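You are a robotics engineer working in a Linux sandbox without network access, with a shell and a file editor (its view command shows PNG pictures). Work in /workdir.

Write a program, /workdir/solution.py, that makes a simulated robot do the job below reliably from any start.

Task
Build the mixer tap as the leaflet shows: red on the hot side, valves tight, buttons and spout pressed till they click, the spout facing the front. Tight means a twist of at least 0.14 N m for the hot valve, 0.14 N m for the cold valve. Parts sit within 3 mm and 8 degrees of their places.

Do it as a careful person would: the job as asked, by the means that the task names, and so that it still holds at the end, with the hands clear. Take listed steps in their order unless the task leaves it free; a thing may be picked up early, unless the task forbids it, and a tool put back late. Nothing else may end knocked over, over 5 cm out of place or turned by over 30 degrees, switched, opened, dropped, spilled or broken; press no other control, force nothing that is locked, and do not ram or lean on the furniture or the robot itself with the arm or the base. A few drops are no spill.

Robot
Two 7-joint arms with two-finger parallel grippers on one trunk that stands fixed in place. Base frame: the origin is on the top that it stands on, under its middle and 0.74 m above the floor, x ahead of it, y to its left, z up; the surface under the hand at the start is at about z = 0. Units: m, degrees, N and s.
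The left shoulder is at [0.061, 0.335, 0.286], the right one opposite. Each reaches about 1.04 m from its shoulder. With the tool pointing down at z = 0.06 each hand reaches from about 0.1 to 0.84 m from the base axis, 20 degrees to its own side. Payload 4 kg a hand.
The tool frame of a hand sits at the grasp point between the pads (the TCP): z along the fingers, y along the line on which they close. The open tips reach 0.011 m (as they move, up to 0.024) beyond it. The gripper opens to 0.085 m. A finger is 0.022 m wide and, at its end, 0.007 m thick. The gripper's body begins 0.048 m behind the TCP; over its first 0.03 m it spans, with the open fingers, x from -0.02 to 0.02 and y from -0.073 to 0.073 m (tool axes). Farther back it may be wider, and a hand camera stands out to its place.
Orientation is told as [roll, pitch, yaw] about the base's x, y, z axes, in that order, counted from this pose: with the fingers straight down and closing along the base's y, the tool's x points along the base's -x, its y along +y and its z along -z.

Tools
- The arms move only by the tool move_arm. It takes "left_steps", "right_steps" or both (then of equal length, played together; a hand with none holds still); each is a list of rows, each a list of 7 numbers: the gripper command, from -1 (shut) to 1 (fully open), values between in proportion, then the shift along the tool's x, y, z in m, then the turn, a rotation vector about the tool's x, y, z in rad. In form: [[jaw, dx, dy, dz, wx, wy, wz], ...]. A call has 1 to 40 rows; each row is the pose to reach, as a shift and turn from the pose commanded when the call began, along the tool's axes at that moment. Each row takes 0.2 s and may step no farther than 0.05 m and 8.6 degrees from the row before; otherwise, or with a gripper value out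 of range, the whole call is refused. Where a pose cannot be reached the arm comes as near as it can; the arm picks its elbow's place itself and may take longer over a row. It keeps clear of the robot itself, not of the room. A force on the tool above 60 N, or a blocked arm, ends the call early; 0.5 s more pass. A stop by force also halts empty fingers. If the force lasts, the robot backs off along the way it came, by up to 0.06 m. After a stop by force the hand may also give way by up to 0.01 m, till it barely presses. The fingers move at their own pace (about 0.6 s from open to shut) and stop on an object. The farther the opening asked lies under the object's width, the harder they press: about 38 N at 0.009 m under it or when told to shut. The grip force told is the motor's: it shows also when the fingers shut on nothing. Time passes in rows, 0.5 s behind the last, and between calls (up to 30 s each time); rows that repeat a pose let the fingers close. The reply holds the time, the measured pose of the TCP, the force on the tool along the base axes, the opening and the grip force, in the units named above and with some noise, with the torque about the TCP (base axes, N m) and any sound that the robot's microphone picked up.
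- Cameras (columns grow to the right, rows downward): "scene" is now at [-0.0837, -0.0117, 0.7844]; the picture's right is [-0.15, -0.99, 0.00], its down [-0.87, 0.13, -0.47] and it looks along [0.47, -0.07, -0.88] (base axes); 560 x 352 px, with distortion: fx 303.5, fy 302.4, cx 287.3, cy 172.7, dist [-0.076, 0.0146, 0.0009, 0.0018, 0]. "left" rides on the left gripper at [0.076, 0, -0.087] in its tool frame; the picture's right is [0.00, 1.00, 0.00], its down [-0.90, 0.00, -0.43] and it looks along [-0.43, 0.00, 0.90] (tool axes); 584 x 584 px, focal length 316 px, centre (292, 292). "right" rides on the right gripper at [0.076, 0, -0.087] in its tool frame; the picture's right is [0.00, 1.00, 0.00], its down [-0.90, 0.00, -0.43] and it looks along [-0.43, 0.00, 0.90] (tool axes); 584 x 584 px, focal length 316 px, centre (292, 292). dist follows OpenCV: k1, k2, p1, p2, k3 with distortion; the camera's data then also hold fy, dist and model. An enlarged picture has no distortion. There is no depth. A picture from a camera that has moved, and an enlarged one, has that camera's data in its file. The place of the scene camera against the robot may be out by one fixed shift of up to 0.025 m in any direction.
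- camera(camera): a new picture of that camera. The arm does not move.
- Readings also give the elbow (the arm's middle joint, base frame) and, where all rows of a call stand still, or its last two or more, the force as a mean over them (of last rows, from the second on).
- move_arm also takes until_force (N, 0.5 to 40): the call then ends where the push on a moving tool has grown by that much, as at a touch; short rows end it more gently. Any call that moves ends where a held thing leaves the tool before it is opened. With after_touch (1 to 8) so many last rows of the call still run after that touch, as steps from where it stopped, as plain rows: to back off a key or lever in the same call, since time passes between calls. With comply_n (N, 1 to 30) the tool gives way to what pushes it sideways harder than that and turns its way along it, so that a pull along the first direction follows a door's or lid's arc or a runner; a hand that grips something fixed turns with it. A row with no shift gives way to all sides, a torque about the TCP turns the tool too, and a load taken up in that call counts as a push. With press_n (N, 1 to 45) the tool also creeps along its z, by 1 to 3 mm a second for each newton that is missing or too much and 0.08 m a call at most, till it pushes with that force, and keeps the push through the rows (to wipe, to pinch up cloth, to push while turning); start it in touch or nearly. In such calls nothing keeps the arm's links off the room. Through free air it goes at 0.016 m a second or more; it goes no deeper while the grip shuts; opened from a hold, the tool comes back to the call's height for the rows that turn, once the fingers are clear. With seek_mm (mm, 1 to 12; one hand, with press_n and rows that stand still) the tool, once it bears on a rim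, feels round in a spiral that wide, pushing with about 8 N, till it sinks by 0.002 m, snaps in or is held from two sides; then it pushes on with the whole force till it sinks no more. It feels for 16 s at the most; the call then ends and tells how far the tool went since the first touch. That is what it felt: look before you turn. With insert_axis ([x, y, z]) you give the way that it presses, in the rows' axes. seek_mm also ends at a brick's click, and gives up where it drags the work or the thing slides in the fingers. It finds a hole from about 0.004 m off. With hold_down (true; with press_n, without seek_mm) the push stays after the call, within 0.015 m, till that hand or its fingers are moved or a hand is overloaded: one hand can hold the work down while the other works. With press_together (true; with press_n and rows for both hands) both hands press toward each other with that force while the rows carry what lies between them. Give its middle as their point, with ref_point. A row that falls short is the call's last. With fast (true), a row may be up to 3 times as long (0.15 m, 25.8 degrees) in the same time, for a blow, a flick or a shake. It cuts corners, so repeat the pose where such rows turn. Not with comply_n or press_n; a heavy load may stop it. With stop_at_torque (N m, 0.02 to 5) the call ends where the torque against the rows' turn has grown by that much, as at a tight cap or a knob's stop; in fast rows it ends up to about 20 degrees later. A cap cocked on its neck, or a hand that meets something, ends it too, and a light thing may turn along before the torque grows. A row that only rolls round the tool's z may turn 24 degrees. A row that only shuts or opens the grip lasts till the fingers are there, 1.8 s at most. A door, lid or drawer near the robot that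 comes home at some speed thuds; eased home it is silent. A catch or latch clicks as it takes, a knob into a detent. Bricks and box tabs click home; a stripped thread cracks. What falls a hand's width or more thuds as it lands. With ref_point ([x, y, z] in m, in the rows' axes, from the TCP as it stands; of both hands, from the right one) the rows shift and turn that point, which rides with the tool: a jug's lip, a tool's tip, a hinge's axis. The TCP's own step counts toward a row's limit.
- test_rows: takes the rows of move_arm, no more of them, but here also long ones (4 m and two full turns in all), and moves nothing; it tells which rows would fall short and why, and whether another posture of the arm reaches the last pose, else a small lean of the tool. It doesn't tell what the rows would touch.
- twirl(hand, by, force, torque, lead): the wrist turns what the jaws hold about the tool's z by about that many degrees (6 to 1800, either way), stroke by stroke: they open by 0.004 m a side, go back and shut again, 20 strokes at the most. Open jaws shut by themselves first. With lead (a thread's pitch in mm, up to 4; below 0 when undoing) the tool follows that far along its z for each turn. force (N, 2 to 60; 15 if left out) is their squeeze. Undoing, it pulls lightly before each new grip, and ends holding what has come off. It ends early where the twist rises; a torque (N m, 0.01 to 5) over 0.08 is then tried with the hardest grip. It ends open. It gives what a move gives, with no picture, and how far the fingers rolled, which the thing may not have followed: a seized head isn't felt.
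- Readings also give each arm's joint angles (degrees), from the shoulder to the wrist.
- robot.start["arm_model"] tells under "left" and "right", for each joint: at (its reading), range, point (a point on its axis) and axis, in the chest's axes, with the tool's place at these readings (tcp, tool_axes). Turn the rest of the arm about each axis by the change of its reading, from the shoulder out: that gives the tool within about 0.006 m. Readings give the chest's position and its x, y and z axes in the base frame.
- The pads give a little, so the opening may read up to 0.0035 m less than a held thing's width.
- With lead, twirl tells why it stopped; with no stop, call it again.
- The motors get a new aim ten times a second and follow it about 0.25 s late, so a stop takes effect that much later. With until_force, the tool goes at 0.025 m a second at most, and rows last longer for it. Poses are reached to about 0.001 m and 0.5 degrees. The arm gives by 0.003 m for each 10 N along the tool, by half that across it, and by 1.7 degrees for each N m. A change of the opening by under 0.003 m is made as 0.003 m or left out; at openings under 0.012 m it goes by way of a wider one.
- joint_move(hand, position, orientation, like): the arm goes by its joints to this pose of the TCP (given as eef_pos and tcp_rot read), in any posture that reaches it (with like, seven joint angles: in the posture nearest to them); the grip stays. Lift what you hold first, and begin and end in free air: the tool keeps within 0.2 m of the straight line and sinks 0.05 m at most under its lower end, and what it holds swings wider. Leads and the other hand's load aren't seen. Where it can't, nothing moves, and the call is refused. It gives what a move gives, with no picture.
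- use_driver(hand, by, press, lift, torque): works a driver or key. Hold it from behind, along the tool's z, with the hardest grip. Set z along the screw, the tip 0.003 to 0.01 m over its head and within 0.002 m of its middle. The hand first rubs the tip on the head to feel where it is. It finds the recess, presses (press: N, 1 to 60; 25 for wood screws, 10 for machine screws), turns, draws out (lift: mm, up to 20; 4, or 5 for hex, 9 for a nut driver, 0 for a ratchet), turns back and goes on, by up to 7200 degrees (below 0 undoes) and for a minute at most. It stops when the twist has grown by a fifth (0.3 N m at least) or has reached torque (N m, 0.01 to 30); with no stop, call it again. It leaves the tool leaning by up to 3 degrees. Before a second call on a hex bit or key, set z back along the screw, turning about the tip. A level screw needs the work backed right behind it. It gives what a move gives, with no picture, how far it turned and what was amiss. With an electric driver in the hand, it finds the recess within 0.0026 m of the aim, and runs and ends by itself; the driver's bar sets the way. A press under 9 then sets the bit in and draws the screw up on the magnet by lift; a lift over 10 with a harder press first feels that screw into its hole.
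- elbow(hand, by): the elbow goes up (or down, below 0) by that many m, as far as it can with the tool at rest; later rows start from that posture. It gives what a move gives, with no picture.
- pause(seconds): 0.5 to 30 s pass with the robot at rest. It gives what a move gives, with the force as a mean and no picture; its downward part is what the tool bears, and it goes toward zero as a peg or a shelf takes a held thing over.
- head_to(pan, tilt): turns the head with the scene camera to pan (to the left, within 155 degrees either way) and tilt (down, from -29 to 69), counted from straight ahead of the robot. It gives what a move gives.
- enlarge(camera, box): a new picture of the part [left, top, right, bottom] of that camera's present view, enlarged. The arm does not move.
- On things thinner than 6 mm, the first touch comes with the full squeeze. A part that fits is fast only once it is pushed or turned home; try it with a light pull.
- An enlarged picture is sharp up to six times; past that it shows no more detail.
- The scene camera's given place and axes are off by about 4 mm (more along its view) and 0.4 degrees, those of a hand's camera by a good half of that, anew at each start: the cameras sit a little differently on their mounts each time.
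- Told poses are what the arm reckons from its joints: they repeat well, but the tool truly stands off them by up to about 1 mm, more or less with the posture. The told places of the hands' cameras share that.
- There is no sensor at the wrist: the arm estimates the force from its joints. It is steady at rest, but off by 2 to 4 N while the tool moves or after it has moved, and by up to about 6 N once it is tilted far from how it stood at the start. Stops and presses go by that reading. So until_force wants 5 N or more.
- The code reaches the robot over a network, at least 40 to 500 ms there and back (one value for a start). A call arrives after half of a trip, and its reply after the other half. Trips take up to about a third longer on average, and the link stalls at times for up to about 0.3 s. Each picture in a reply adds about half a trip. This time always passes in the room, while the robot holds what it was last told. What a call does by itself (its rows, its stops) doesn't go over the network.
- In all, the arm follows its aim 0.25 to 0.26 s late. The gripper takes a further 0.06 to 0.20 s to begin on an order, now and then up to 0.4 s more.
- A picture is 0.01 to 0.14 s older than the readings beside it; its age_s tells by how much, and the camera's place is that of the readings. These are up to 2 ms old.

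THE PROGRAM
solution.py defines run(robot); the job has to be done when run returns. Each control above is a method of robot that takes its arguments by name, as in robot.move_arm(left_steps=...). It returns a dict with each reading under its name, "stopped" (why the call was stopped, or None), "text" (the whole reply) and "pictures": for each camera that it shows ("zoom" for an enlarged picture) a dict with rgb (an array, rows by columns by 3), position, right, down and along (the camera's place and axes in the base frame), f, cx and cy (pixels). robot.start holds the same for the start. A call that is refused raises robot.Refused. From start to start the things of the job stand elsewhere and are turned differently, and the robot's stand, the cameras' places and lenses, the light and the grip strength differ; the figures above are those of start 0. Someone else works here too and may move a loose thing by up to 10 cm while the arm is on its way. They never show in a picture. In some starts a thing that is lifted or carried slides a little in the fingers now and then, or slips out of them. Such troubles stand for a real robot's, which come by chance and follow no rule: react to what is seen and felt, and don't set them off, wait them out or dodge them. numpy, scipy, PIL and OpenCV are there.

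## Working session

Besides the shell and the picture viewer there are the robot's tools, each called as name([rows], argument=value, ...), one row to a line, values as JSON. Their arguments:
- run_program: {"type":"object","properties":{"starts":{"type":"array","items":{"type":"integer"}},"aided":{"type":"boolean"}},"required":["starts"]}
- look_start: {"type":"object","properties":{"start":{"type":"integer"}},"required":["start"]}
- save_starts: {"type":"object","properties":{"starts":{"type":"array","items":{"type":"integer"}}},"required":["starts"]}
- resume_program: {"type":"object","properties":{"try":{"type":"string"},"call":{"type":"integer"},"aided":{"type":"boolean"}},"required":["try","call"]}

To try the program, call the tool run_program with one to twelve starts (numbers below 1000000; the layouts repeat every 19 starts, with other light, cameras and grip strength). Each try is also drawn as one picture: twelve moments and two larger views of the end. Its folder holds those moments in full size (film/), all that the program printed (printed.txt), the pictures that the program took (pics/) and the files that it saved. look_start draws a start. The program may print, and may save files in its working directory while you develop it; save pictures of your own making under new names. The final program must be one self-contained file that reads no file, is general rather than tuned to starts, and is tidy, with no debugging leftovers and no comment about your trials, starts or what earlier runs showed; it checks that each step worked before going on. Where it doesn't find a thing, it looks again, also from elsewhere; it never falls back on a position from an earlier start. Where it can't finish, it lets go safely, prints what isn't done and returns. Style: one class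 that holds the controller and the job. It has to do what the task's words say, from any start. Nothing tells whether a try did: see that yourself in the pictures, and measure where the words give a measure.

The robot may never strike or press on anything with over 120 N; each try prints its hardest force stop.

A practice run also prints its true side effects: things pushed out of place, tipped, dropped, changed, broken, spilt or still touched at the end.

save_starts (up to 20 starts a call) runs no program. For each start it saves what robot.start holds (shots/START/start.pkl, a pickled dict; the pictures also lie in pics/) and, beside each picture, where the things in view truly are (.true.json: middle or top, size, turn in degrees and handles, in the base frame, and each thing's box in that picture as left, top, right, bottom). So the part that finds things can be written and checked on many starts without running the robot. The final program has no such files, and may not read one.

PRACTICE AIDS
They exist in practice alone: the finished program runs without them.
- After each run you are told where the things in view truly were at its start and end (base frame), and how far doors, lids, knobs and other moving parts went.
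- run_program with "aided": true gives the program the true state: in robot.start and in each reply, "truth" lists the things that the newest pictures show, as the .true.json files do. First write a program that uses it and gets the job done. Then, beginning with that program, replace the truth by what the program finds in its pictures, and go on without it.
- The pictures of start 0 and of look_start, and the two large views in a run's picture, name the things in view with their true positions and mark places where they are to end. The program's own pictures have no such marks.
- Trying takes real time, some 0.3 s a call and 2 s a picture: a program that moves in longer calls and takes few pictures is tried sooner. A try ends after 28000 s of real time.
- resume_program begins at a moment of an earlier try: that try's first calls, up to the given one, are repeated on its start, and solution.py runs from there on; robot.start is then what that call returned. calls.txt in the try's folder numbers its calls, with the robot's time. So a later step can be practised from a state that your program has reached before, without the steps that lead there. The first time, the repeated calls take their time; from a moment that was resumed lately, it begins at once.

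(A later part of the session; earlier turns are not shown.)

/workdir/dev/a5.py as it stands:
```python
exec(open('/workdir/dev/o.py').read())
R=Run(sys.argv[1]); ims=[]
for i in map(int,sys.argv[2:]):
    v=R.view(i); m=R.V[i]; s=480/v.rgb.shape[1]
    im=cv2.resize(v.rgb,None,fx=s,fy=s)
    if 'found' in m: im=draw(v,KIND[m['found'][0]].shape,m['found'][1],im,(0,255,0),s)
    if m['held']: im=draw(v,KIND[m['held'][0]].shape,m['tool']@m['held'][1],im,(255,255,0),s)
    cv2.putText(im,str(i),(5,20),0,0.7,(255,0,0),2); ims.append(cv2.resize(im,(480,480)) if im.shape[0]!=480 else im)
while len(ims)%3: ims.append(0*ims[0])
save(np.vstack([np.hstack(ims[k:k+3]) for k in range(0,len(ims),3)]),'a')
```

```bash
cd /workdir; export OPENBLAS_NUM_THREADS=1; for f in runs/02[0-5]_*/log.txt; do grep -B5 "not where it was expected" $f | grep "look#\|expected" | sed "s|^|$(echo $f | cut -d/ -f2) |" | cut -c1-135; done | grep -v "c spout" | head -120; grep -n "^ *34[5-8]" runs/025_start198/calls.txt | cut -c1-300; python3 dev/a5.py 025_start196 49 63
```

```text
020_start15       look#58x1 handle seen 0.25 [ 443.1 -137.5   12. ] t0.0 h12 | err [14.1 97.5 -0. ] true tilt 0 yaw -122.0
020_start15       look#59x1 handle seen 0.22 [ 437.4 -131.6   12. ] t0.0 h49 | err [  8.4 103.4   0. ] true tilt 0 yaw -122.0
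020_start15       look#60x1 handle seen 0.19 [ 438.3 -138.8   12. ] t0.0 h52 | err [ 9.3 96.2 -0. ] true tilt 0 yaw -122.0
020_start15 cold handle: it is not where it was expected
020_start17       look#39x1 washer seen 0.32 [286.4 215.9  46.5] t24.0 h1 | err [-13.8  34.1  19.3] true tilt 90 yaw 114.0
020_start17       look#40x1 washer seen 0.29 [302.4 201.   52.7] t18.0 h3 | err [ 1.8 19.5 25.6] true tilt 90 yaw 114.0
020_start17       look#41x1 washer seen 0.40 [314.6 183.8  42.7] t22.2 h-120 | err [13.3  1.1 15.5] true tilt 90 yaw 114.0
020_start17 hot washer: it is not where it was expected
020_start17       look#81x1 washer seen 0.34 [294.8 181.7  41.1] t42.0 h171 | err [-7.5 -0.2 13.6] true tilt 90 yaw 114.0
020_start17       look#82x1 washer seen 0.50 [300.9 181.5  27.6] t24.3 h-124 | err [-0.9 -0.8  0.4] true tilt 90 yaw 114.0
020_start17       look#83x1 washer seen 0.19 [284.  176.4  38. ] t0.0 h-0 | err [-17.   -5.6  11. ] true tilt 90 yaw 114.0
020_start17       look#84x1 washer seen 0.22 [291.  179.8  36.1] t40.3 h23 | err [-8.9 -1.6  8.6] true tilt 90 yaw 114.0
020_start17       look#85x1 washer seen 0.35 [313.8 176.6  37.5] t55.3 h-99 | err [12.4 -7.   9.7] true tilt 90 yaw 114.0
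020_start17 cold washer: it is not where it was expected
020_start17       look#106x1 washer seen 0.32 [306.  181.1  21.6] t55.4 h-147 | err [ 3.6 -1.9 -6.3] true tilt 90 yaw 114.0
020_start17       look#107x1 washer seen 0.50 [300.6 181.3  27. ] t24.0 h162 | err [-1.2 -1.  -0.1] true tilt 90 yaw 114.0
020_start17       look#108x1 washer seen 0.20 [284.1 176.5  38. ] t0.0 h-0 | err [-16.9  -5.5  11. ] true tilt 90 yaw 114.0
020_start17       look#109x1 washer seen 0.21 [291.1 179.6  33.2] t18.2 h120 | err [-10.2  -1.8   6.1] true tilt 90 yaw 114.0
020_start17       look#110x1 washer seen 0.34 [295.9 185.3  23.2] t53.0 h-108 | err [-5.7  1.9 -4.6] true tilt 90 yaw 114.0
020_start17 cold washer: it is not where it was expected
020_start17       look#136x1 washer seen 0.51 [314.4 -36.3  70.2] t0.0 h-0 | err [   0.4 -152.3    4.2] true tilt 0 yaw -77.0
020_start17       look#137x1 washer seen 0.69 [316.6 -34.5  66.7] t3.8 h-0 | err [   2.6 -150.6    0.7] true tilt 0 yaw -77.0
020_start17       look#138x1 washer seen 0.63 [317.9 -36.3  66.7] t0.0 h-0 | err [   4.  -152.3    0.7] true tilt 0 yaw -77.0
020_start17 cold washer: it is not where it was expected
020_start17       look#159x1 washer seen 0.45 [300.8 182.   27.2] t36.2 h-128 | err [-1.  -0.8 -0.2] true tilt 90 yaw 114.0
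020_start17       look#159x2 washer seen 0.28 [301.  182.5  25.8] t30.6 h-130 | err [-0.9 -0.1 -1.5] true tilt 90 yaw 114.0
020_start17       look#160x1 washer seen 0.19 [300.4 181.5  29.2] t66.2 h43 | err [0.9 0.6 1. ] true tilt 90 yaw 114.0
020_start17       look#161x1 washer seen 0.22 [290.6 180.   34.1] t16.9 h119 | err [-10.5  -1.5   7. ] true tilt 90 yaw 114.0
020_start17       look#162x1 washer seen 0.34 [299.9 183.3  26.6] t53.4 h-123 | err [-1.8 -0.1 -1.2] true tilt 90 yaw 114.0
020_start17 cold washer: it is not where it was expected
020_start17       look#184x1 washer seen 0.38 [306.3 184.7  29.7] t0.0 h80 | err [5.4 2.7 2.7] true tilt 90 yaw 114.0
020_start17       look#185x1 washer seen 0.51 [300.9 181.3  28.5] t28.7 h77 | err [ 0.6 -0.   1.2] true tilt 90 yaw 114.0
020_start17       look#186x1 washer seen 0.31 [306.3 181.1  26.3] t64.8 h26 | err [ 7.  -0.2 -1.9] true tilt 90 yaw 114.0
020_start17       look#187x1 washer seen 0.28 [302.5 182.7  27.7] t75.2 h-156 | err [-0.2 -0.1 -0.8] true tilt 90 yaw 114.0
020_start17       look#188x1 washer seen 0.41 [309.5 187.2  35.1] t0.0 h-0 | err [8.6 5.2 8.1] true tilt 90 yaw 114.0
020_start17 cold washer: it is not where it was expected
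020_start17       look#202x1 washer seen 0.34 [286.5 216.2  46.6] t24.1 h1 | err [-13.7  34.4  19.5] true tilt 90 yaw 114.0
020_start17       look#203x1 washer seen 0.27 [302.2 201.6  52.1] t19.1 h3 | err [ 1.6 20.1 24.9] true tilt 90 yaw 114.0
020_start17       look#204x1 washer seen 0.32 [312.3 181.   38. ] t0.0 h-0 | err [11.3 -1.  11. ] true tilt 90 yaw 114.0
020_start17 cold washer: it is not where it was expected
020_start17       look#230x1 washer seen 0.51 [314.1 -36.2  70.1] t0.0 h-0 | err [   0.1 -152.2    4.1] true tilt 0 yaw -77.0
020_start17       look#231x1 washer seen 0.68 [316.6 -34.5  66.8] t3.9 h-0 | err [   2.6 -150.6    0.8] true tilt 0 yaw -77.0
020_start17       look#232x1 washer seen 0.63 [318.  -36.2  66.6] t0.0 h10 | err [   4.  -152.2    0.6] true tilt 0 yaw -77.0
020_start17 cold washer: it is not where it was expected
020_start17       look#282x1 washer seen 0.50 [314.3 -36.   70.2] t0.0 h-0 | err [   0.3 -152.     4.2] true tilt 0 yaw -77.0
020_start17       look#283x1 washer seen 0.68 [316.7 -34.7  66.7] t3.9 h-0 | err [   2.7 -150.8    0.7] true tilt 0 yaw -77.0
020_start17       look#284x1 washer seen 0.63 [317.9 -36.4  66.5] t0.0 h-0 | err [   3.9 -152.4    0.5] true tilt 0 yaw -77.0
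020_start17 cold washer: it is not where it was expected
020_start18       look#52x1 valve seen 0.69 [ 326.7 -116.4   26.3] t89.6 h-34 | err [ 0.  -0.8  0.5] true tilt 94 yaw 106.0
020_start18       look#53x1 valve seen 0.16 [ 365.2 -133.7   28.7] t92.1 h-170 | err [-73.   68.    1.5] true tilt 94 yaw -46.0
020_start18       look#54x1 valve seen 0.10 [ 349.4 -149.7   26.1] t87.3 h35 | err [-31.9  75.7   1.6] true tilt 94 yaw -46.0
020_start18       look#55x1 valve seen 0.18 [ 341.6 -154.7   46.7] t110.9 h104 | err [-71.7  81.1   9.5] true tilt 94 yaw -46.0
020_start18 cold valve: it is not where it was expected
020_start18       look#77x1 valve seen 0.32 [445.3 -81.5 130.9] t109.4 h-179 | err [-66.5  18.2 106.4] true tilt 91 yaw -158.0
020_start18       look#77x3 valve seen -0.03 [ 414.  -105.1   80.4] t26.7 h-1 | err [-68.3   9.2  94.7] true tilt 91 yaw -158.0
020_start18       look#78x1 valve seen 0.22 [418.1 -87.  101.3] t0.0 h-0 | err [-63.9  13.  118.9] true tilt 91 yaw -158.0
020_start18       look#79x1 valve seen 0.19 [ 437.3 -107.1  143.8] t114.3 h148 | err [-68.4   9.3 116.8] true tilt 91 yaw -158.0
020_start18       look#80x1 valve seen 0.30 [449.5 -65.1 141. ] t116.4 h-177 | err [-60.7  32.2 112.9] true tilt 91 yaw -158.0
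020_start18 cold valve: it is not where it was expected
020_start18       look#109x1 valve seen 0.36 [232.  173.3  16.3] t5.9 h0 | err [-85.6   0.2   1.7] true tilt 0 yaw -90.0
020_start18       look#110x1 valve seen 0.35 [251.7 159.   21. ] t0.0 h0 | err [-63.3 -16.    6.6] true tilt 0 yaw -90.0
020_start18       look#111x1 valve seen 0.41 [256.2 164.5  16. ] t19.8 h0 | err [-58.7   0.2  -0.3] true tilt 0 yaw -90.0
020_start18 cold valve: it is not where it was expected
020_start18       look#129x1 valve seen 0.35 [ 235.1 -364.9   53.7] t122.2 h-14 | err [-221.  -271.4   22.9] true tilt 91 yaw -158.0
020_start18       look#130x1 valve seen 0.30 [ 285.  -364.7   21.9] t7.7 h-0 | err [-194.4 -261.3   39.2] true tilt 91 yaw -158.0
020_start18       look#131x1 valve seen 0.29 [ 249.9 -350.4   35.4] t84.1 h-139 | err [-255.9 -271.    24.7] true tilt 91 yaw -158.0
020_start18 cold valve: it is not where it was expected
020_start18       look#179x1 valve seen 0.24 [ 228.8 -196.8   21. ] t0.0 h-0 | err [-253.2  -96.8   38.6] true tilt 91 yaw -158.0
020_start18       look#180x1 valve seen 0.34 [ 251. -180.   21.] t0.0 h-0 | err [-231.   -80.    38.6] true tilt 91 yaw -158.0
020_start18       look#181x1 valve seen 0.27 [ 251.5 -197.2   21. ] t0.0 h-0 | err [-230.5  -97.2   38.6] true tilt 91 yaw -158.0
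020_start18 cold valve: it is not where it was expected
020_start3       look#79x1 button seen 0.27 [ 452.5 -145.7   12. ] t0.0 h0 | err [  0.5 -82.7  -0. ] true tilt 0 yaw 36.0
020_start3       look#80x1 button seen 0.07 [ 442.9 -151.7   25.1] t174.9 h24 | err [ -9.6 -88.8   1.2] true tilt 0 yaw 36.0
020_start3       look#81x1 button seen 0.01 [ 441.8 -134.5   12. ] t0.0 h0 | err [-10.2 -71.5   0. ] true tilt 0 yaw 36.0
020_start3 cold button: it is not where it was expected
020_start5       look#145x1 handle seen 0.23 [ 288.2 -145.6   30.3] t26.5 h113 | err [ -27.8 -107.1  -65.7] true tilt 0 yaw -90.0
020_start5       look#146x1 handle seen 0.28 [ 310.5 -133.1   59.1] t150.3 h-118 | err [  -7.  -100.8  -52.7] true tilt 0 yaw -90.0
020_start5       look#147x1 handle seen 0.28 [ 308.3 -158.2   58.7] t151.8 h158 | err [  -9.5 -121.4  -53.2] true tilt 0 yaw -90.0
020_start5 hot handle: it is not where it was expected
020_start5       look#161x1 handle seen 0.10 [674.  610.8  35.2] t150.6 h-22 | err [341.4 336.9   6.4] true tilt 180 yaw 152.0
020_start5       look#162x1 handle seen 0.10 [696.  634.4  18.3] t175.9 h-180 | err [359.  360.8 -11.7] true tilt 180 yaw 152.0
020_start5       look#163x1 handle seen 0.12 [673.3 630.1  21.3] t45.0 h19 | err [341.5 353.4   6.7] true tilt 180 yaw 152.0
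020_start5 hot handle: it is not where it was expected
020_start5       look#189x1 handle seen 0.21 [311.6 112.1 109.8] t0.0 h61 | err [ -2.4 147.1  14.8] true tilt 0 yaw -90.0
020_start5       look#190x1 handle seen 0.22 [331.1 119.2 106.9] t0.0 h71 | err [ 17.1 154.2  11.9] true tilt 0 yaw -90.0
020_start5       look#191x1 handle seen 0.13 [318.1 114.3  96.9] t0.0 h50 | err [  4.1 149.3   1.9] true tilt 0 yaw -90.0
020_start5 hot handle: it is not where it was expected
020_start5       look#220x1 handle seen 0.09 [678.6 627.1  18.7] t42.4 h-71 | err [343.7 348.4   4.3] true tilt 180 yaw 152.0
020_start5       look#221x1 handle seen 0.08 [639.5 633.9  17.9] t47.3 h149 | err [304.1 367.3   3. ] true tilt 180 yaw 152.0
020_start5       look#222x1 handle seen 0.11 [678.4 629.4  22.4] t45.0 h18 | err [346.6 352.8   7.8] true tilt 180 yaw 152.0
020_start5 hot handle: it is not where it was expected
020_start5       look#248x1 handle seen 0.21 [311.2 111.9 110.1] t0.0 h61 | err [ -2.8 146.9  15.1] true tilt 0 yaw -90.0
020_start5       look#249x1 handle seen 0.22 [331.1 119.2 106.6] t0.0 h71 | err [ 17.1 154.2  11.6] true tilt 0 yaw -90.0
020_start5       look#250x1 handle seen 0.13 [318.  114.4  96.3] t0.0 h51 | err [  4.  149.4   1.3] true tilt 0 yaw -90.0
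020_start5 hot handle: it is not where it was expected
020_start6       look#32x1 washer seen 0.68 [315.2 -34.4  67.6] t0.0 h0 | err [   1.2 -150.4    1.6] true tilt 0 yaw -120.0
020_start6       look#33x1 washer seen 0.64 [317.6 -35.2  66.7] t0.0 h0 | err [   3.6 -151.2    0.7] true tilt 0 yaw -120.0
020_start6       look#34x1 washer seen 0.55 [315.4 -31.9  66.9] t5.6 h0 | err [   1.4 -148.     0.9] true tilt 0 yaw -120.0
020_start6 cold washer: it is not where it was expected
020_start6       look#60x1 washer seen 0.50 [314.5 -35.6  69.6] t0.0 h0 | err [   0.5 -151.6    3.6] true tilt 0 yaw -120.0
020_start6       look#61x1 washer seen 0.63 [316.6 -33.4  66.4] t0.0 h10 | err [   2.6 -149.4    0.4] true tilt 0 yaw -120.0
020_start6       look#62x1 washer seen 0.64 [318.1 -35.4  66.9] t0.0 h0 | err [   4.2 -151.4    0.9] true tilt 0 yaw -120.0
020_start6 cold washer: it is not where it was expected
020_start6       look#88x1 washer seen 0.51 [314.6 -35.4  68.6] t0.0 h0 | err [   0.6 -151.4    2.6] true tilt 0 yaw -120.0
020_start6       look#89x1 washer seen 0.62 [316.8 -33.6  66.7] t0.0 h10 | err [   2.8 -149.6    0.7] true tilt 0 yaw -120.0
020_start6       look#90x1 washer seen 0.63 [317.7 -35.3  66.7] t0.0 h0 | err [   3.7 -151.3    0.7] true tilt 0 yaw -120.0
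020_start6 cold washer: it is not where it was expected
020_start6       look#116x1 washer seen 0.50 [314.4 -35.6  69.8] t0.0 h0 | err [   0.4 -151.6    3.8] true tilt 0 yaw -120.0
020_start6       look#117x1 washer seen 0.66 [316.6 -33.7  66.4] t4.1 h-0 | err [   2.7 -149.8    0.4] true tilt 0 yaw -120.0
020_start6       look#118x1 washer seen 0.63 [317.9 -35.4  66.7] t0.0 h0 | err [   3.9 -151.4    0.7] true tilt 0 yaw -120.0
020_start6 cold washer: it is not where it was expected
020_start6       look#144x1 washer seen 0.51 [314.4 -35.5  68.8] t0.0 h0 | err [   0.4 -151.5    2.8] true tilt 0 yaw -120.0
020_start6       look#145x1 washer seen 0.67 [316.5 -33.7  66.7] t4.1 h10 | err [   2.5 -149.9    0.7] true tilt 0 yaw -120.0
020_start6       look#146x1 washer seen 0.63 [318.  -35.3  67.1] t0.0 h0 | err [   4.1 -151.3    1.1] true tilt 0 yaw -120.0
020_start6 cold washer: it is not where it was expected
020_start6       look#172x1 washer seen 0.50 [314.5 -35.7  69.6] t0.0 h0 | err [   0.5 -151.7    3.6] true tilt 0 yaw -120.0
020_start6       look#173x1 washer seen 0.67 [316.4 -33.7  66.7] t3.8 h-0 | err [   2.4 -149.9    0.7] true tilt 0 yaw -120.0
020_start6       look#174x1 washer seen 0.64 [317.9 -35.5  66.8] t0.0 h0 | err [   3.9 -151.5    0.8] true tilt 0 yaw -120.0
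020_start6 cold washer: it is not where it was expected
020_start6       look#200x1 washer seen 0.49 [314.4 -35.3  70.1] t0.0 h0 | err [   0.4 -151.3    4.1] true tilt 0 yaw -120.0
345:345 699.8 s move_arm
346:346 699.9 s enlarge
347:347 703.2 s move_arm
348:348 704.2 s move_arm
```

View /workdir/v/a.png

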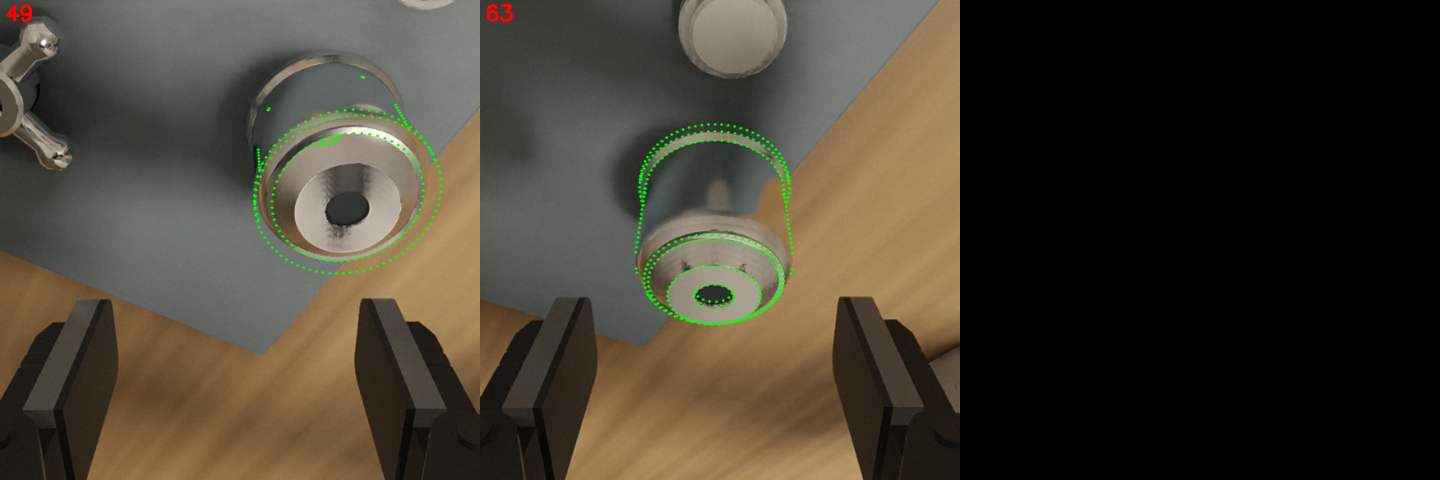

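```bash
cd /workdir && ls && diff -r src src_bak23 && wc -l src/*.py && cat dev/mk.sh && cat src/p5.py
```

```text
__pycache__
dev
mont.py
pics
runs
shots
solution.py
src
src_bak13
src_bak18
src_bak20
src_bak21
src_bak22
src_bak23
start0
v
   206 src/p1.py
   327 src/p2.py
   290 src/p3.py
   405 src/p4.py
   649 src/p5.py
  1877 total
#!/bin/bash
# mk.sh [tail]: builds solution.py, with an optional development tail
cd /workdir; cat src/p1.py src/p2.py src/p3.py src/p4.py src/p5.py > dev/full.py
if [ -n "$1" ]; then cat dev/full.py "$@" > solution.py; else cp dev/full.py solution.py; fi
python3 -m py_compile solution.py

    # ---- finding the parts

    def on_table(self, points):
        """Which of these points lie over the open table: within its edge and the walls, not behind the leaflet."""
        x, y, _ = moved(inv(self.bench @ self.leaflet), points).T
        on_leaflet = (x > -0.005) & (abs(y) < LEAFLET_WIDTH / 2 + 0.03)
        x, y, _ = moved(inv(self.bench), points).T
        return (abs(y) < SIDE_WALL) & (x > FRONT_EDGE) & (x < BACK_WALL) & ~on_leaflet

    def sightings(self, kind, view, point, reach, lifts, part=None):
        """The likeliest poses (standing, lying, on its head) of a part near a point of a view, with their scores.

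        It is tried at these lifts over the floor or, if it is known to lie higher, over the point.
        """
        seated, aloft = part and part.step, bool(part and part.pose[2, 3] > 0.04)
        rests = kind.rests[tilt_of(kind.rests) < 50] if seated else kind.rests
        poses = shift(*point - self.bench[:3, 3]) @ self.bench @ rests @ shift(*-kind.shape.middle)
        hulls, ray = moved(poses, kind.shape.hull), view.camera[:3, 3] - point
        rises = np.add.outer(lifts, (self.floor(hulls) - hulls[..., 2]).max(1) * (not aloft))
        poses = np.tile(poses, (len(lifts), 1, 1))
        poses[:, :3, 3] += np.outer(rises, ray / max(ray[2], 0.3 * norm(ray)))
        near = cropped(view, point, kind.size + reach, kind.cell)
        if part and not seated and not kind.racked:
            blank_out(near, moved_cylinders(self.bench, POSTS))
        poses, scores = slide_over(kind.shape, near, poses, reach, not aloft)
        scores *= (1 + favour(poses)) * self.on_table(middle_of(kind, poses))
        stance = np.digitize(tilt_of(poses), (50, 130))
        picks = [varied_best(poses[stance == i], scores[stance == i], count) for i, count in enumerate((3, 2, 1))]
        return tuple(map(np.concatenate, zip(*picks)))

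    def mere_fitting(self, kind, pose, view):
        """Whether a find is only an empty rest or seat. Their rims look much like parts, but lack their colour."""
        on_rest = norm((moved(self.bench, RESTS) - middle_of(kind, pose))[:, :2], axis=1).min() < 0.008
        buried = np.mean(cylinder_gaps(moved(inv(self.bench) @ pose, kind.shape.hull), POSTS) < -0.002) > 0.5
        colour_shows = kind.name != 'valve' or view.opening is not None
        return (kind.name == 'washer' or on_rest or buried) and colour_shows and not tint_of(kind, pose, view)

    def missing(self, kind):
        return len(sides_of(kind)) - sum(part.kind is kind for part in self.parts)

    def leads_for(self, kind, view):
        """Parts of one kind that a view may show, each with the evidence for it."""
        spots, crowd = busy_spots(view, min(kind.size, 0.06))
        limbs = np.concatenate([TRUNK[1:], *(arm_cylinders(hand, self.joints(hand))[:2] for hand in HANDS)])
        hidden = cylinder_gaps(np.linspace(view.camera[:3, 3], spots, 60), limbs).min(0) < -0.005
        crowd *= self.on_table(spots) & ~hidden & (cylinder_gaps(spots, TRUNK) > 0)
        leads = [(*self.sightings(kind, view, spots[i], kind.size, (0.002,)), crowd[i])
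                 for i in np.argsort(-crowd)[:int(0.4 / kind.size) + 2] if crowd[i]]
        for guesses, _, clutter in sorted(leads, key=lambda lead: -lead[1].max() - 0.2 * lead[2])[:7]:
            near = cropped(view, middle_of(kind, guesses[0]), kind.size + 0.01, kind.cell / 2)
            pose, seen = best_fit(kind, [near], guesses, 0.0005, 0.05, (1.6, 1.1, 0.8), self.floor)
            tried = any(lead.kind is kind and norm(middle_of(kind, lead.pose) - middle_of(kind, pose)) < 0.012
                        for lead in self.false_leads)
            if not tried and not self.mere_fitting(kind, pose, near):
                evidence = (seen + 0.15 * clutter - 0.26) * np.sqrt(kind.size)
                yield make_part(kind, pose, tint_of(kind, pose, near), evidence)

    def search(self, view, *bars):
        """Adds the parts that a view shows to the known ones, in one round for each bar on the evidence."""
        blank_out(view, self.things()[len(POSTS):])
        for bar in bars:
            if not any(kind.racked and self.missing(kind) for kind in KINDS):
                blank_out(view, self.things()[:len(POSTS)])
            leads = [lead for kind in KINDS if self.missing(kind) for lead in self.leads_for(kind, view)]
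            for part in sorted(leads, key=lambda lead: -lead.evidence):
                unclaimed = sample(view.rgb, project(view, moved(part.pose, part.kind.shape.hull)))[:, 3].mean()
                if part.evidence > bar and unclaimed > 0.5 and self.missing(part.kind):
                    self.parts.append(part)
                    blank_out(view, solids_of(part))

    def survey(self):
        """Finds all loose parts anew, with the scene camera."""
        self.park(*HANDS)
        corners = [(x, y, 0.02) for x in (-0.3, BACK_WALL) for y in (-SIDE_WALL, SIDE_WALL)]
        view = self.scene_view(moved(self.bench, np.array(corners)))
        self.parts = [part for part in self.parts if part.step]
        blank_out(view, moved_cylinders(self.bench, BOSS_POSTS))
        self.search(view, CLEAR, 0)
        self.lost_track = False

    def part_for(self, step):
        """The loose part that a step needs. Where the scene camera misses it or misleads, the hands look for it."""
        def candidates():
            return [part for part in self.parts
                    if part.kind is step.kind and not part.step and part.tint in (step.tint, None)]

        if self.lost_track or not candidates():
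            self.survey()
            if step.tries % 3 == 0:
                self.parts = [part for part in self.parts
                              if part.kind is not step.kind or part.step or part.evidence > CLEAR]
        for x, y in product((0.05, -0.15, 0.22), (0.12, -0.12, 0.4, -0.4)):
            if not candidates():
                point = moved(self.bench, np.array([x, y, 0.02]))[0]
                self.work_with(self.hand_near(point))
                with suppress(RuntimeError):
                    self.aim_at(point, 0.12)
                    self.search(self.close_up(point, 0.17), CLEAR)
        if not candidates():
            self.false_leads.clear()
            self.parts.append(make_part(step.kind, HERE))
            self.presume_seated(self.parts[-1], step)
            raise RuntimeError('it is nowhere to be seen')
        place = (self.bench @ step.place)[:3, 3]
        return min(candidates(), key=lambda part: norm(part.pose[:3, 3] - place) + (part.tint != step.tint))

    def pose_in(self, part, view, reach):
        """The pose of a part in a close view, within reach of where it was thought to be, and its support."""
        kind, step, middle = part.kind, part.step, middle_of(part.kind, part.pose)
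        if step and step.captive:
            place = self.bench @ shift(z=-kind.travel * step.fast) @ step.place
            return captive_fit(step.captive, kind, view, place, heading_of(inv(place) @ part.pose))
        guesses, _ = self.sightings(kind, view, middle, reach, (0, 0.005, 0.01), part)
        if step:
            seated = self.bench @ step.place @ turn('z', np.arange(0, kind.period, 5))
            near = cropped(view, middle, kind.size + reach, kind.cell)
            guesses = [*guesses, seated[slide_over(kind.shape, near, seated, 0.003, False)[1].argmax()]]
        else:
            guesses = [*guesses, part.pose @ shift(*kind.shape.middle) @ turn('x', 180) @ shift(*-kind.shape.middle)]
        return best_fit(kind, [view], [part.pose, *guesses], 0.004, 0.2, floor=None if step else self.floor)

    def locate(self, part):
        """Corrects the pose of a part with the hand camera, from where it is or else from elsewhere."""
        kind, step, tried = part.kind, part.step, []
        captive = step and step.captive
        reach = 0.012 if part.views or step else 0.03
        middle, radius = middle_of(kind, part.pose), kind.size + reach
        for look in range(3):
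            if look:
                self.aim_at(middle, radius, tried)
            if self.box_round(middle, radius) is None:
                continue
            view = cropped(self.close_up(middle, radius), middle, radius, kind.cell / 3)
            tried.append(view)
            pose, seen = self.pose_in(part, view, reach)
            expected = captive or (tint_of(kind, pose, view) if look else part.views)
            if seen < CONVINCING * (0.7 if expected else 1) or self.mere_fitting(kind, pose, view):
                continue
            views = [*part.views.get(self.hand, [])[-2:], view]
            if len(views) > 1 and not captive:
                common, common_seen = best_fit(kind, views, [part.pose, pose], 0.004, 0.2,
                                               floor=None if step else self.floor)
                pose, views = (common, views) if common_seen > 0.75 * seen else (pose, [view])
            part.pose, part.tint, part.views[self.hand] = pose, tint_of(kind, pose, view) or part.tint, views
            return
        self.forget(part)
        raise RuntimeError('it is not where it was expected')

    def unseat(self, part):
        """Takes a part to be loose again, unless it has clicked in or is held by one that has."""
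        step = part.step
        if step and not (step.fast and (step.captive or part.kind.fastening == 'snap')):
            step.part = part.step = None

    def forget(self, part):
        self.unseat(part)
        if not part.step:
            self.parts = [other for other in self.parts if other is not part]
            self.false_leads.append(part)
            self.lost_track = True

    def check_hold(self):
        """Looks at how the part lies in the fingers. Tells how far that is from what was thought.

        The spout is too large for the hand's picture, so the scene camera looks at it as well.
        """
        held, tool = self.held, self.tool()
        kind, before = held.part.kind, tool @ held.in_hand
        middle, radius = middle_of(kind, before), kind.size + 0.015
        views = [self.close_up(middle, radius)]
        if kind.name == 'spout':
            views.append(self.scene_view(middle + radius * CIRCLE))
        slid = slid_poses(kind, before, tool @ shift(z=tip_reach(self.opening()) - 0.005))
        coarse = cropped(views[-1], middle, radius, kind.cell)
        slid, scores = slide_over(kind.shape, coarse, slid, 0.006, False)
        slid, _ = varied_best(slid, scores * touches_pads(kind, inv(tool) @ slid, self.opening()), 4)
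        views = [cropped(view, middle, radius, kind.cell / 3) for view in views]
        fits = [fit(kind.shape, views, tool @ held.as_taken, [0.0007, 0.0007, 0.002, 0.05, 0.05, 0.05])]
        fits += [fit(kind.shape, views, guess, [0.002, 0.002, 0.003, 0.07, 0.07, 0.1]) for guess in slid]
        pose, supports = max(fits, key=lambda result: np.mean(result[1]) + 0.07 * (result is fits[0]))
        held.in_sight = max(supports) > 0.8 * CONVINCING
        if held.in_sight:
            held.in_hand = inv(tool) @ pose
            held.part.tint = tint_of(kind, pose, views[0]) or held.part.tint
            if pose is not fits[0][0]:
                held.as_taken = held.in_hand
        return norm(moved(before, kind.shape.hull) - moved(tool @ held.in_hand, kind.shape.hull), axis=1).max()

    def check_place(self, step):
        """Looks at the place for a step. Tells by what shift the tap is off, and takes that into account."""
        place = self.bench @ step.axis
        middle = moved(place, step.kind.place.middle)[0]
        if self.box_round(middle, 0.04) is None:
            return HERE
        view = cropped(self.close_up(middle, 0.04), middle, 0.04, 0.00025)
        if step.below and self.mere_fitting(step.below.kind, step.below.part.pose, view):
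            self.put_back()
            step.below.done = False
            raise RuntimeError('the washer does not show on its seat')
        pose, (seen,) = fit(step.kind.place, [view], place, [0.002, 0.002, 0.0002, 1e-6, 1e-6, 1e-6])
        offset = shift(*(pose - place)[:2, 3]) if seen >= CONVINCING else HERE
        self.bench = self.bench_for[self.hand] = offset @ self.bench
        return offset

    # ---- taking and setting down

    def ways_to_put(self, hand, part, goals, in_hand, width, gap, least=0.0001):
        """The goals (in the bench frame) at which a hand can set a part down and leave it.

        Gives these goals and the tool's pose as it hovers over each, with joint angles and strain.
        """
        goals = self.bench @ goals
        ends = goals @ inv(in_hand)
        hovers = ends.copy()
        hovers[:, :2, 3] -= 0.035 * ends[:, :2, 0]
        hovers[:, 2, 3] += HOVER - moved(goals, part.kind.shape.hull)[..., 2].min(1)
        stations = [(hovers, width), (ends @ shift(z=-part.kind.stand_off), width + gap), (ends, width + gap),
                    (ends, width)]
        index, joints, strain = self.workable(hand, stations, part, least)
        return goals[index], hovers[index], joints, strain

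    def plan_grasp(self, part, pose, goals, holds, hurried=False):
        """The handiest grasp of a part at this pose with which it can be set down at one of the goals, or None."""
        if not len(goals):
            return None
        spun = pose @ turn('z', np.arange(0, 360, part.kind.period))
        near, best = self.hand_near(pose[:3, 3]), None
        options = [(grip.cost + 60 * (hand != near) + 40 * GAPS.index(gap), grip, hand, gap)
                   for grip, hand, gap in product(holds, HANDS, GAPS)]
        for cost, grip, hand, gap in sorted(options, key=lambda option: option[0]):
            if best and (hurried or cost + 20 > best.cost):
                break
            grasps, opening = spun @ grip.tool, grip.width + gap
            stations = [(grasps @ shift(z=-part.kind.stand_off), opening), (shift(z=0.05) @ grasps, grip.width),
                        (grasps @ shift(z=-0.015), opening), (grasps, opening), (grasps, grip.width)]
            index, joints, strain = self.workable(hand, stations, part)
            if not len(index):
                continue
            _, _, ends, end_strain = self.ways_to_put(hand, part, goals, inv(grip.tool), grip.width, GAPS[-1])
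            if not len(ends):
                continue
            strain = strain + (0.3 * abs(joints[:, None] - ends).max(2) + end_strain).min(1)
            cost += (strain + 0.4 * abs(joints - self.joints(hand)).max(1)).min()
< truncated lines 273-357 >
...t(self.tool(), pose)[0] > 0.003:
                self.lost_track = True
                raise RuntimeError('the fingers met something')
            self.slide(shift(z=0.0008) @ self.tool())
        if not self.close_on(plan.grip.width):
            self.set_jaws(plan.grip.width + GAPS[0])
            raise RuntimeError('the fingers did not close on it')
        self.clicked &= bool(part.step)
        in_hand = inv(self.tool()) @ pose @ inv(plan.grip.tool)
        self.held = Record(part=part, goals=plan.goals, in_hand=in_hand, as_taken=in_hand, in_sight=False,
                           gap=GAPS[-1], taken_at=self.tool(), setbacks=0)

    def lift(self):
        start, part = self.tool(), self.held.part
        rise = self.headroom(part, start @ self.held.in_hand)
        if self.feel(shift(z=0.015) @ start, 12):
            self.let_go()
            self.forget(part)
            raise RuntimeError('it does not come up freely')
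        self.slide(shift(z=rise) @ start, 0.02, rest=2)
        self.check_hold()

    def carry(self):
        """Brings the held part over one of its goals, and gives that goal in the base frame."""
        held = self.held
        for _ in range(3):
            for held.gap in GAPS:
                ends, hovers, joints, strain = self.ways_to_put(self.hand, held.part, held.goals, held.in_hand,
                                                                self.opening(), held.gap, -0.004)
                if len(ends):
                    break
            else:
                raise RuntimeError('it cannot be set down as it is held')
            best = self.travel(hovers, joints, strain)
            if self.check_hold() < 0.003:
                break
        return ends[best]

    def move_over(self, goal):
        """Brings the held part straight over a goal, at its present height."""
        self.slide(shift(z=self.gap_over(goal)) @ goal @ inv(self.held.in_hand), 0.02, rest=1)

    def lower(self, goal, *heights):
        """Lowers the held part by stages to these heights over a goal. Tells whether it touched."""
        return self.creep_up(goal @ inv(self.held.in_hand), (0, 0, 1), heights)

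    def gap_over(self, goal):
        return (self.tool() @ self.held.in_hand - goal)[2, 3]

    def let_go(self):
        held, self.held = self.held, None
        held.part.pose = self.tool() @ held.in_hand
        self.set_jaws(min(self.opening() + held.gap, FULLY_OPEN))
        self.back_off()

    def back_off(self):
        distance, self.stand_off = self.stand_off, 0
        self.slide(self.tool() @ shift(z=-distance), 0.015, rest=1)

    def set_down(self):
        goal = self.carry()
        self.move_over(goal)
        self.lower(goal, 0.015, -0.004)
        self.let_go()

    def put_back(self):
        """Lets the held part go where it was taken."""
        self.reach(shift(z=0.1) @ self.held.taken_at[None])
        self.creep_up(self.held.taken_at, (0, 0, 1), (0.015, 0.001))
        self.let_go()

    def resting_places(self, part, tilt):
        """Goals for laying a part down at this tilt, on a new and free spot in each quarter of the table."""
        kind = part.kind
        grid = np.mgrid[0.01:0.32:0.02, -0.48:0.49:0.02, 0.03:0.04].reshape(3, -1).T
        spots = moved(self.bench, grid)
        level = np.ptp(self.floor(spots[:, None] + (kind.size + 0.01) * CIRCLE), axis=1) == 0
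        fresh = norm(spots - middle_of(kind, part.pose), axis=1) > 0.08 * (abs(tilt_of(part.pose) - tilt) < 10)
        room = np.minimum(self.clearance(self.hand, spots[:, None] + [0, 0, 0.12], 0, part),
                          cylinder_gaps(spots, self.things(part)))
        usable = level & fresh & self.on_table(spots + [kind.size + 0.03, 0, 0])
        merit = usable * np.minimum(room, kind.size + 0.08) - 0.05 * abs(grid[:, 1])
        spots = [grid[np.argmax(merit + (side * grid[:, 1] > 0.1) + (end * (grid[:, 0] - 0.2) > 0))]
                 for side, end in product((1, -1), repeat=2)]
        lying = turn('y', tilt) @ turn('z', kind.spins[0] + np.array([0, 180])) @ shift(*-kind.shape.middle)
        goals = np.concatenate([shift(*spot) @ turn('z', heading) @ lying
                                for spot, heading in product(spots, range(0, 360, 45))])
        hulls = moved(self.bench @ goals, kind.shape.hull)
        goals[:, 2, 3] += (self.floor(hulls) - hulls[..., 2]).max(1)
        return goals

    # ---- putting a part home

    def downward(self):
        return (-self.tool()[2, :3]).tolist()

    def insert(self, step):
        """Lowers the held part onto its place. Where it stands on a rim, it is lifted and tried a little aside."""
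        kind, part = step.kind, self.held.part
        goal = self.carry()
        goal = self.check_place(step) @ goal
        if self.tint_by_elimination(part) != step.tint:
            self.put_back()
            raise RuntimeError('its colour does not show it to be the right one')
        entry, aside = kind.entry - kind.home, unit(self.tool()[:3, 1] * [1, 1, 0])
        ahead = np.cross(aside, [0, 0, 1])
        self.move_over(goal)
        for hop, way in enumerate((0 * ahead, ahead, -ahead, aside, -aside, 2 * ahead, -2 * ahead)):
            aim, leeway = shift(*1.3 * kind.play * way) @ goal, kind.slack + 0.0005 + 0.0002 * hop
            if hop and self.feel(shift(z=0.005 + max(entry - self.gap_over(goal), 0)) @ self.tool(), 15):
                break
            if not self.lower(aim, entry + 0.012):
                self.check_hold()
                if not self.held.in_sight:
                    raise RuntimeError('it is not to be seen well in the fingers')
                self.lower(aim, entry + 0.006, entry + 0.0015, -kind.overshoot)
            if self.gap_over(goal) > leeway:
                self.feel(shift(z=-min(kind.overshoot, 0.004) - self.gap_over(goal)) @ self.tool(), TOUCH + 2)
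            if self.clicked or self.gap_over(goal) < leeway:
                step.part, step.fast, part.step = part, not kind.fastening, step
                return
        raise RuntimeError('it does not go onto its place')

    def tint_by_elimination(self, part):
        others = [other.tint for other in self.parts if other.kind is part.kind and other is not part]
        return part.tint or {'red': 'blue', 'blue': 'red'}.get(others[0] if others else None)

    def press(self):
        """Presses the held part till it clicks, or else shows by a light pull that it is fast."""
        for force in (20, 28, 36):
            if not self.clicked:
                self.play(np.zeros((10, 6)), press_n=force, insert_axis=self.downward())
        if not self.clicked:
            self.slide(shift(z=0.0005) @ self.tool(), rest=2)
            if not self.feel(shift(z=0.006) @ self.tool()):
                self.unseat(self.held.part)
                raise RuntimeError('it does not click in')

    def tighten(self):
        """Screws the held valve down, till it has withstood two nips in a row."""
        held, self.held = self.held, None
        part, nips = held.part, 0
        part.pose, width = self.tool() @ held.in_hand, part.kind.grips[0].width
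        for _ in range(7):
            self.jaws[self.hand] = width + 0.012
            if nips or self.call('twirl', hand=self.hand, by=1500, force=15, torque=0.2, lead=THREAD_PITCH)['stopped']:
                nips = nips + 1 if self.nip(width, 0 if nips else 60) else 0
            if nips == 2:
                part.pose = shift(z=-part.kind.travel) @ part.pose
                self.back_off()
                return
        raise RuntimeError('it does not come tight')

    def nip(self, width, back):
        """Turns the open hand back, then the valve onward with the hardest grip. Tells whether it withstood that."""
        roll = np.radians(np.eye(6)[5])
        self.play(np.outer([0, -1 / 3, -2 / 3, -1, -1], back * roll))
        gripped = self.close_on(width)
        stopped = self.play(np.outer(np.arange(1.5, 61, 1.5), roll), stop_at_torque=TIGHT)
        self.set_jaws(width + 0.012)
        return gripped and 'torque' in (stopped or '')

    def askew(self, step):
        """By what angle a step's part was last seen to be turned from square."""
        return wrapped(heading_of(inv(self.bench) @ step.part.pose), step.kind.period) * step.kind.aligned

    def straighten(self, step):
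        """Swivels a part on its place till it stands square with the body."""
        for _ in range(5):
            self.inspect(step)
            if abs(self.askew(step)) < 4:
                return
            self.take(step.part, step.goals, step.kind.seated_grips)
            axis, angle = inv(self.tool()) @ self.bench @ step.axis, -self.askew(step)
            angles = np.linspace(0, angle, int(abs(angle) / 5) + 2)[1:]
            self.play([as_step(axis @ turn('z', a) @ inv(axis)) for a in [*angles, angle]], stop_at_torque=1)
            self.let_go()
        raise RuntimeError('it does not stay turned the right way')

    def sits(self, step):
        """Whether a step's part was last seen on its place."""
        kind, offset = step.kind, inv(self.bench @ step.place) @ step.part.pose
        aside = norm(middle_of(kind, turn('z', -heading_of(offset)) @ offset)[:2] - kind.shape.middle[:2])
        leeway = 1 if step.fast else 1.5
        return (aside < leeway * max(0.0025, 0.05 * kind.size) and tilt_of(offset) < leeway * 4.5
                and -kind.slack < offset[2, 3] + kind.travel < kind.slack + kind.travel * (not step.fast)
                and step.part.tint in (step.tint, None))

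    def inspect(self, step, afresh=False):
        """Sees that a part sits on its place, in doubt from more sides."""
        part = step.part
        if afresh:
            self.work_with(self.hand_near(part.pose[:3, 3]))
            part.views = {}
        for look in range(3):
            if look or afresh:
                self.aim_at(middle_of(step.kind, part.pose), step.kind.size + 0.012, part.views.get(self.hand, ()))
            self.locate(part)
            if self.sits(step):
                return
        self.unseat(part)
        raise RuntimeError('it does not sit on its place')

    def presume_seated(self, part, step):
        """Takes a part to have fallen onto its place, till a look shows otherwise."""
        step.part, step.fast, part.step, part.pose = part, not step.kind.fastening, step, self.bench @ step.place

    def fetch(self, step):
        """Takes up the part for a step. One that lies awkwardly is first laid down in a better way."""
        while not self.held or self.held.goals is not step.goals:
            if self.held:
                self.set_down()
                step.turnovers += 1
                if step.turnovers % 3 == 0:
                    raise RuntimeError('it does not come to lie so that it can be fitted')
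            part = self.part_for(step)
            try:
                self.take(part, step.goals, step.kind.grips, step.tint)
            except RuntimeError:
                part.failures += 1
                if part.failures > 1:
                    self.forget(part)
                raise
            self.lift()

    def holds_squarely(self):
        """Whether the hand is on the valve's axis, with the pads on its flats."""
        tool = inv(self.held.in_hand)
        return tilt_of(tool) > 177 and norm(tool[:2, 3]) < 0.0015 and tool[2, 3] < 0.05

    def fasten(self, step):
        threaded = step.kind.fastening == 'thread'
        if self.held and (step.kind.aligned or threaded and not self.holds_squarely()):
            self.let_go()
        if not self.held:
            self.straighten(step)
            self.take(step.part, step.goals, step.kind.seated_grips)
            if abs(self.askew(step)) > 5:
                raise RuntimeError('it does not stand square yet')
        self.tighten() if threaded else self.press()
        step.fast = True
        if step.kind.name == 'button':
            step.below.captive = CAPPED_HANDLE

    def install(self, step):
        """Does what is left to do of one step."""
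        slipped, self.slipped = self.slipped, None
        if slipped and slipped.kind is step.kind and norm((slipped.pose - self.bench @ step.place)[:2, 3]) < 0.02:
            self.presume_seated(slipped, step)
        if not step.part:
            self.fetch(step)
            self.insert(step)
        elif not self.held:
            self.inspect(step, afresh=True)
        if not step.fast:
            self.fasten(step)
        if self.held:
            self.let_go()
        self.straighten(step)

    # ---- the whole job

    def recover(self):
        """After a setback, brings the working hand clear. A part that keeps failing is put back."""
        if self.held and self.held.part.step:
            self.let_go()
        elif self.held:
            self.held.setbacks += 1
            if self.feel(shift(z=max(HOVER - (self.tool() @ self.held.in_hand)[2, 3], 0.001)) @ self.tool(), 15):
                self.let_go()
            elif self.held.setbacks > 1:
                self.put_back()
        elif self.stand_off:
            self.set_jaws(max(self.jaws[self.hand], min(self.opening() + GAPS[-1], FULLY_OPEN)))
            self.back_off()

    def attempt(self, title, action, *arguments):
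        """Tries an action once. Tells whether it succeeded."""
        try:
            action(*arguments)
            return True
        except (RuntimeError, self.robot.Refused) as setback:
            print(f'{title}: {setback}')
            with suppress(RuntimeError, self.robot.Refused):
                self.recover()
            return False

    def persist(self, title, action, *arguments):
        return any(self.attempt(title, action, *arguments) for _ in range(4))

    def work_through(self, steps):
        """Takes up the first step that is not done, till all are or one keeps failing. Tells whether all are."""
        while not all(step.done for step in steps):
            step = next(step for step in steps if not step.done)
            step.tries += 1
            if step.tries > TRIES:
                return False
            step.done = self.attempt(step.title, self.install, step)
        return True

    def clear_hands(self):
        if self.held:
            self.put_back()
        self.park(*HANDS)

    def build(self):
        if not self.persist('finding the bench', self.get_bearings):
            print('Not done: nothing is fitted, as the bench was not found.')
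            return
        steps = make_steps(self.hot_side)
        if self.work_through(steps):
            for step in steps:
                step.done = step.kind.name != 'handle'
            self.work_through(steps)
        self.persist('clearing the hands', self.clear_hands)
        undone = [step.title for step in steps if not step.done]
        print(f'Not done: {", ".join(undone)}.' if undone else 'The tap is built.')


def run(robot):
    TapBuilder(robot).build()
```

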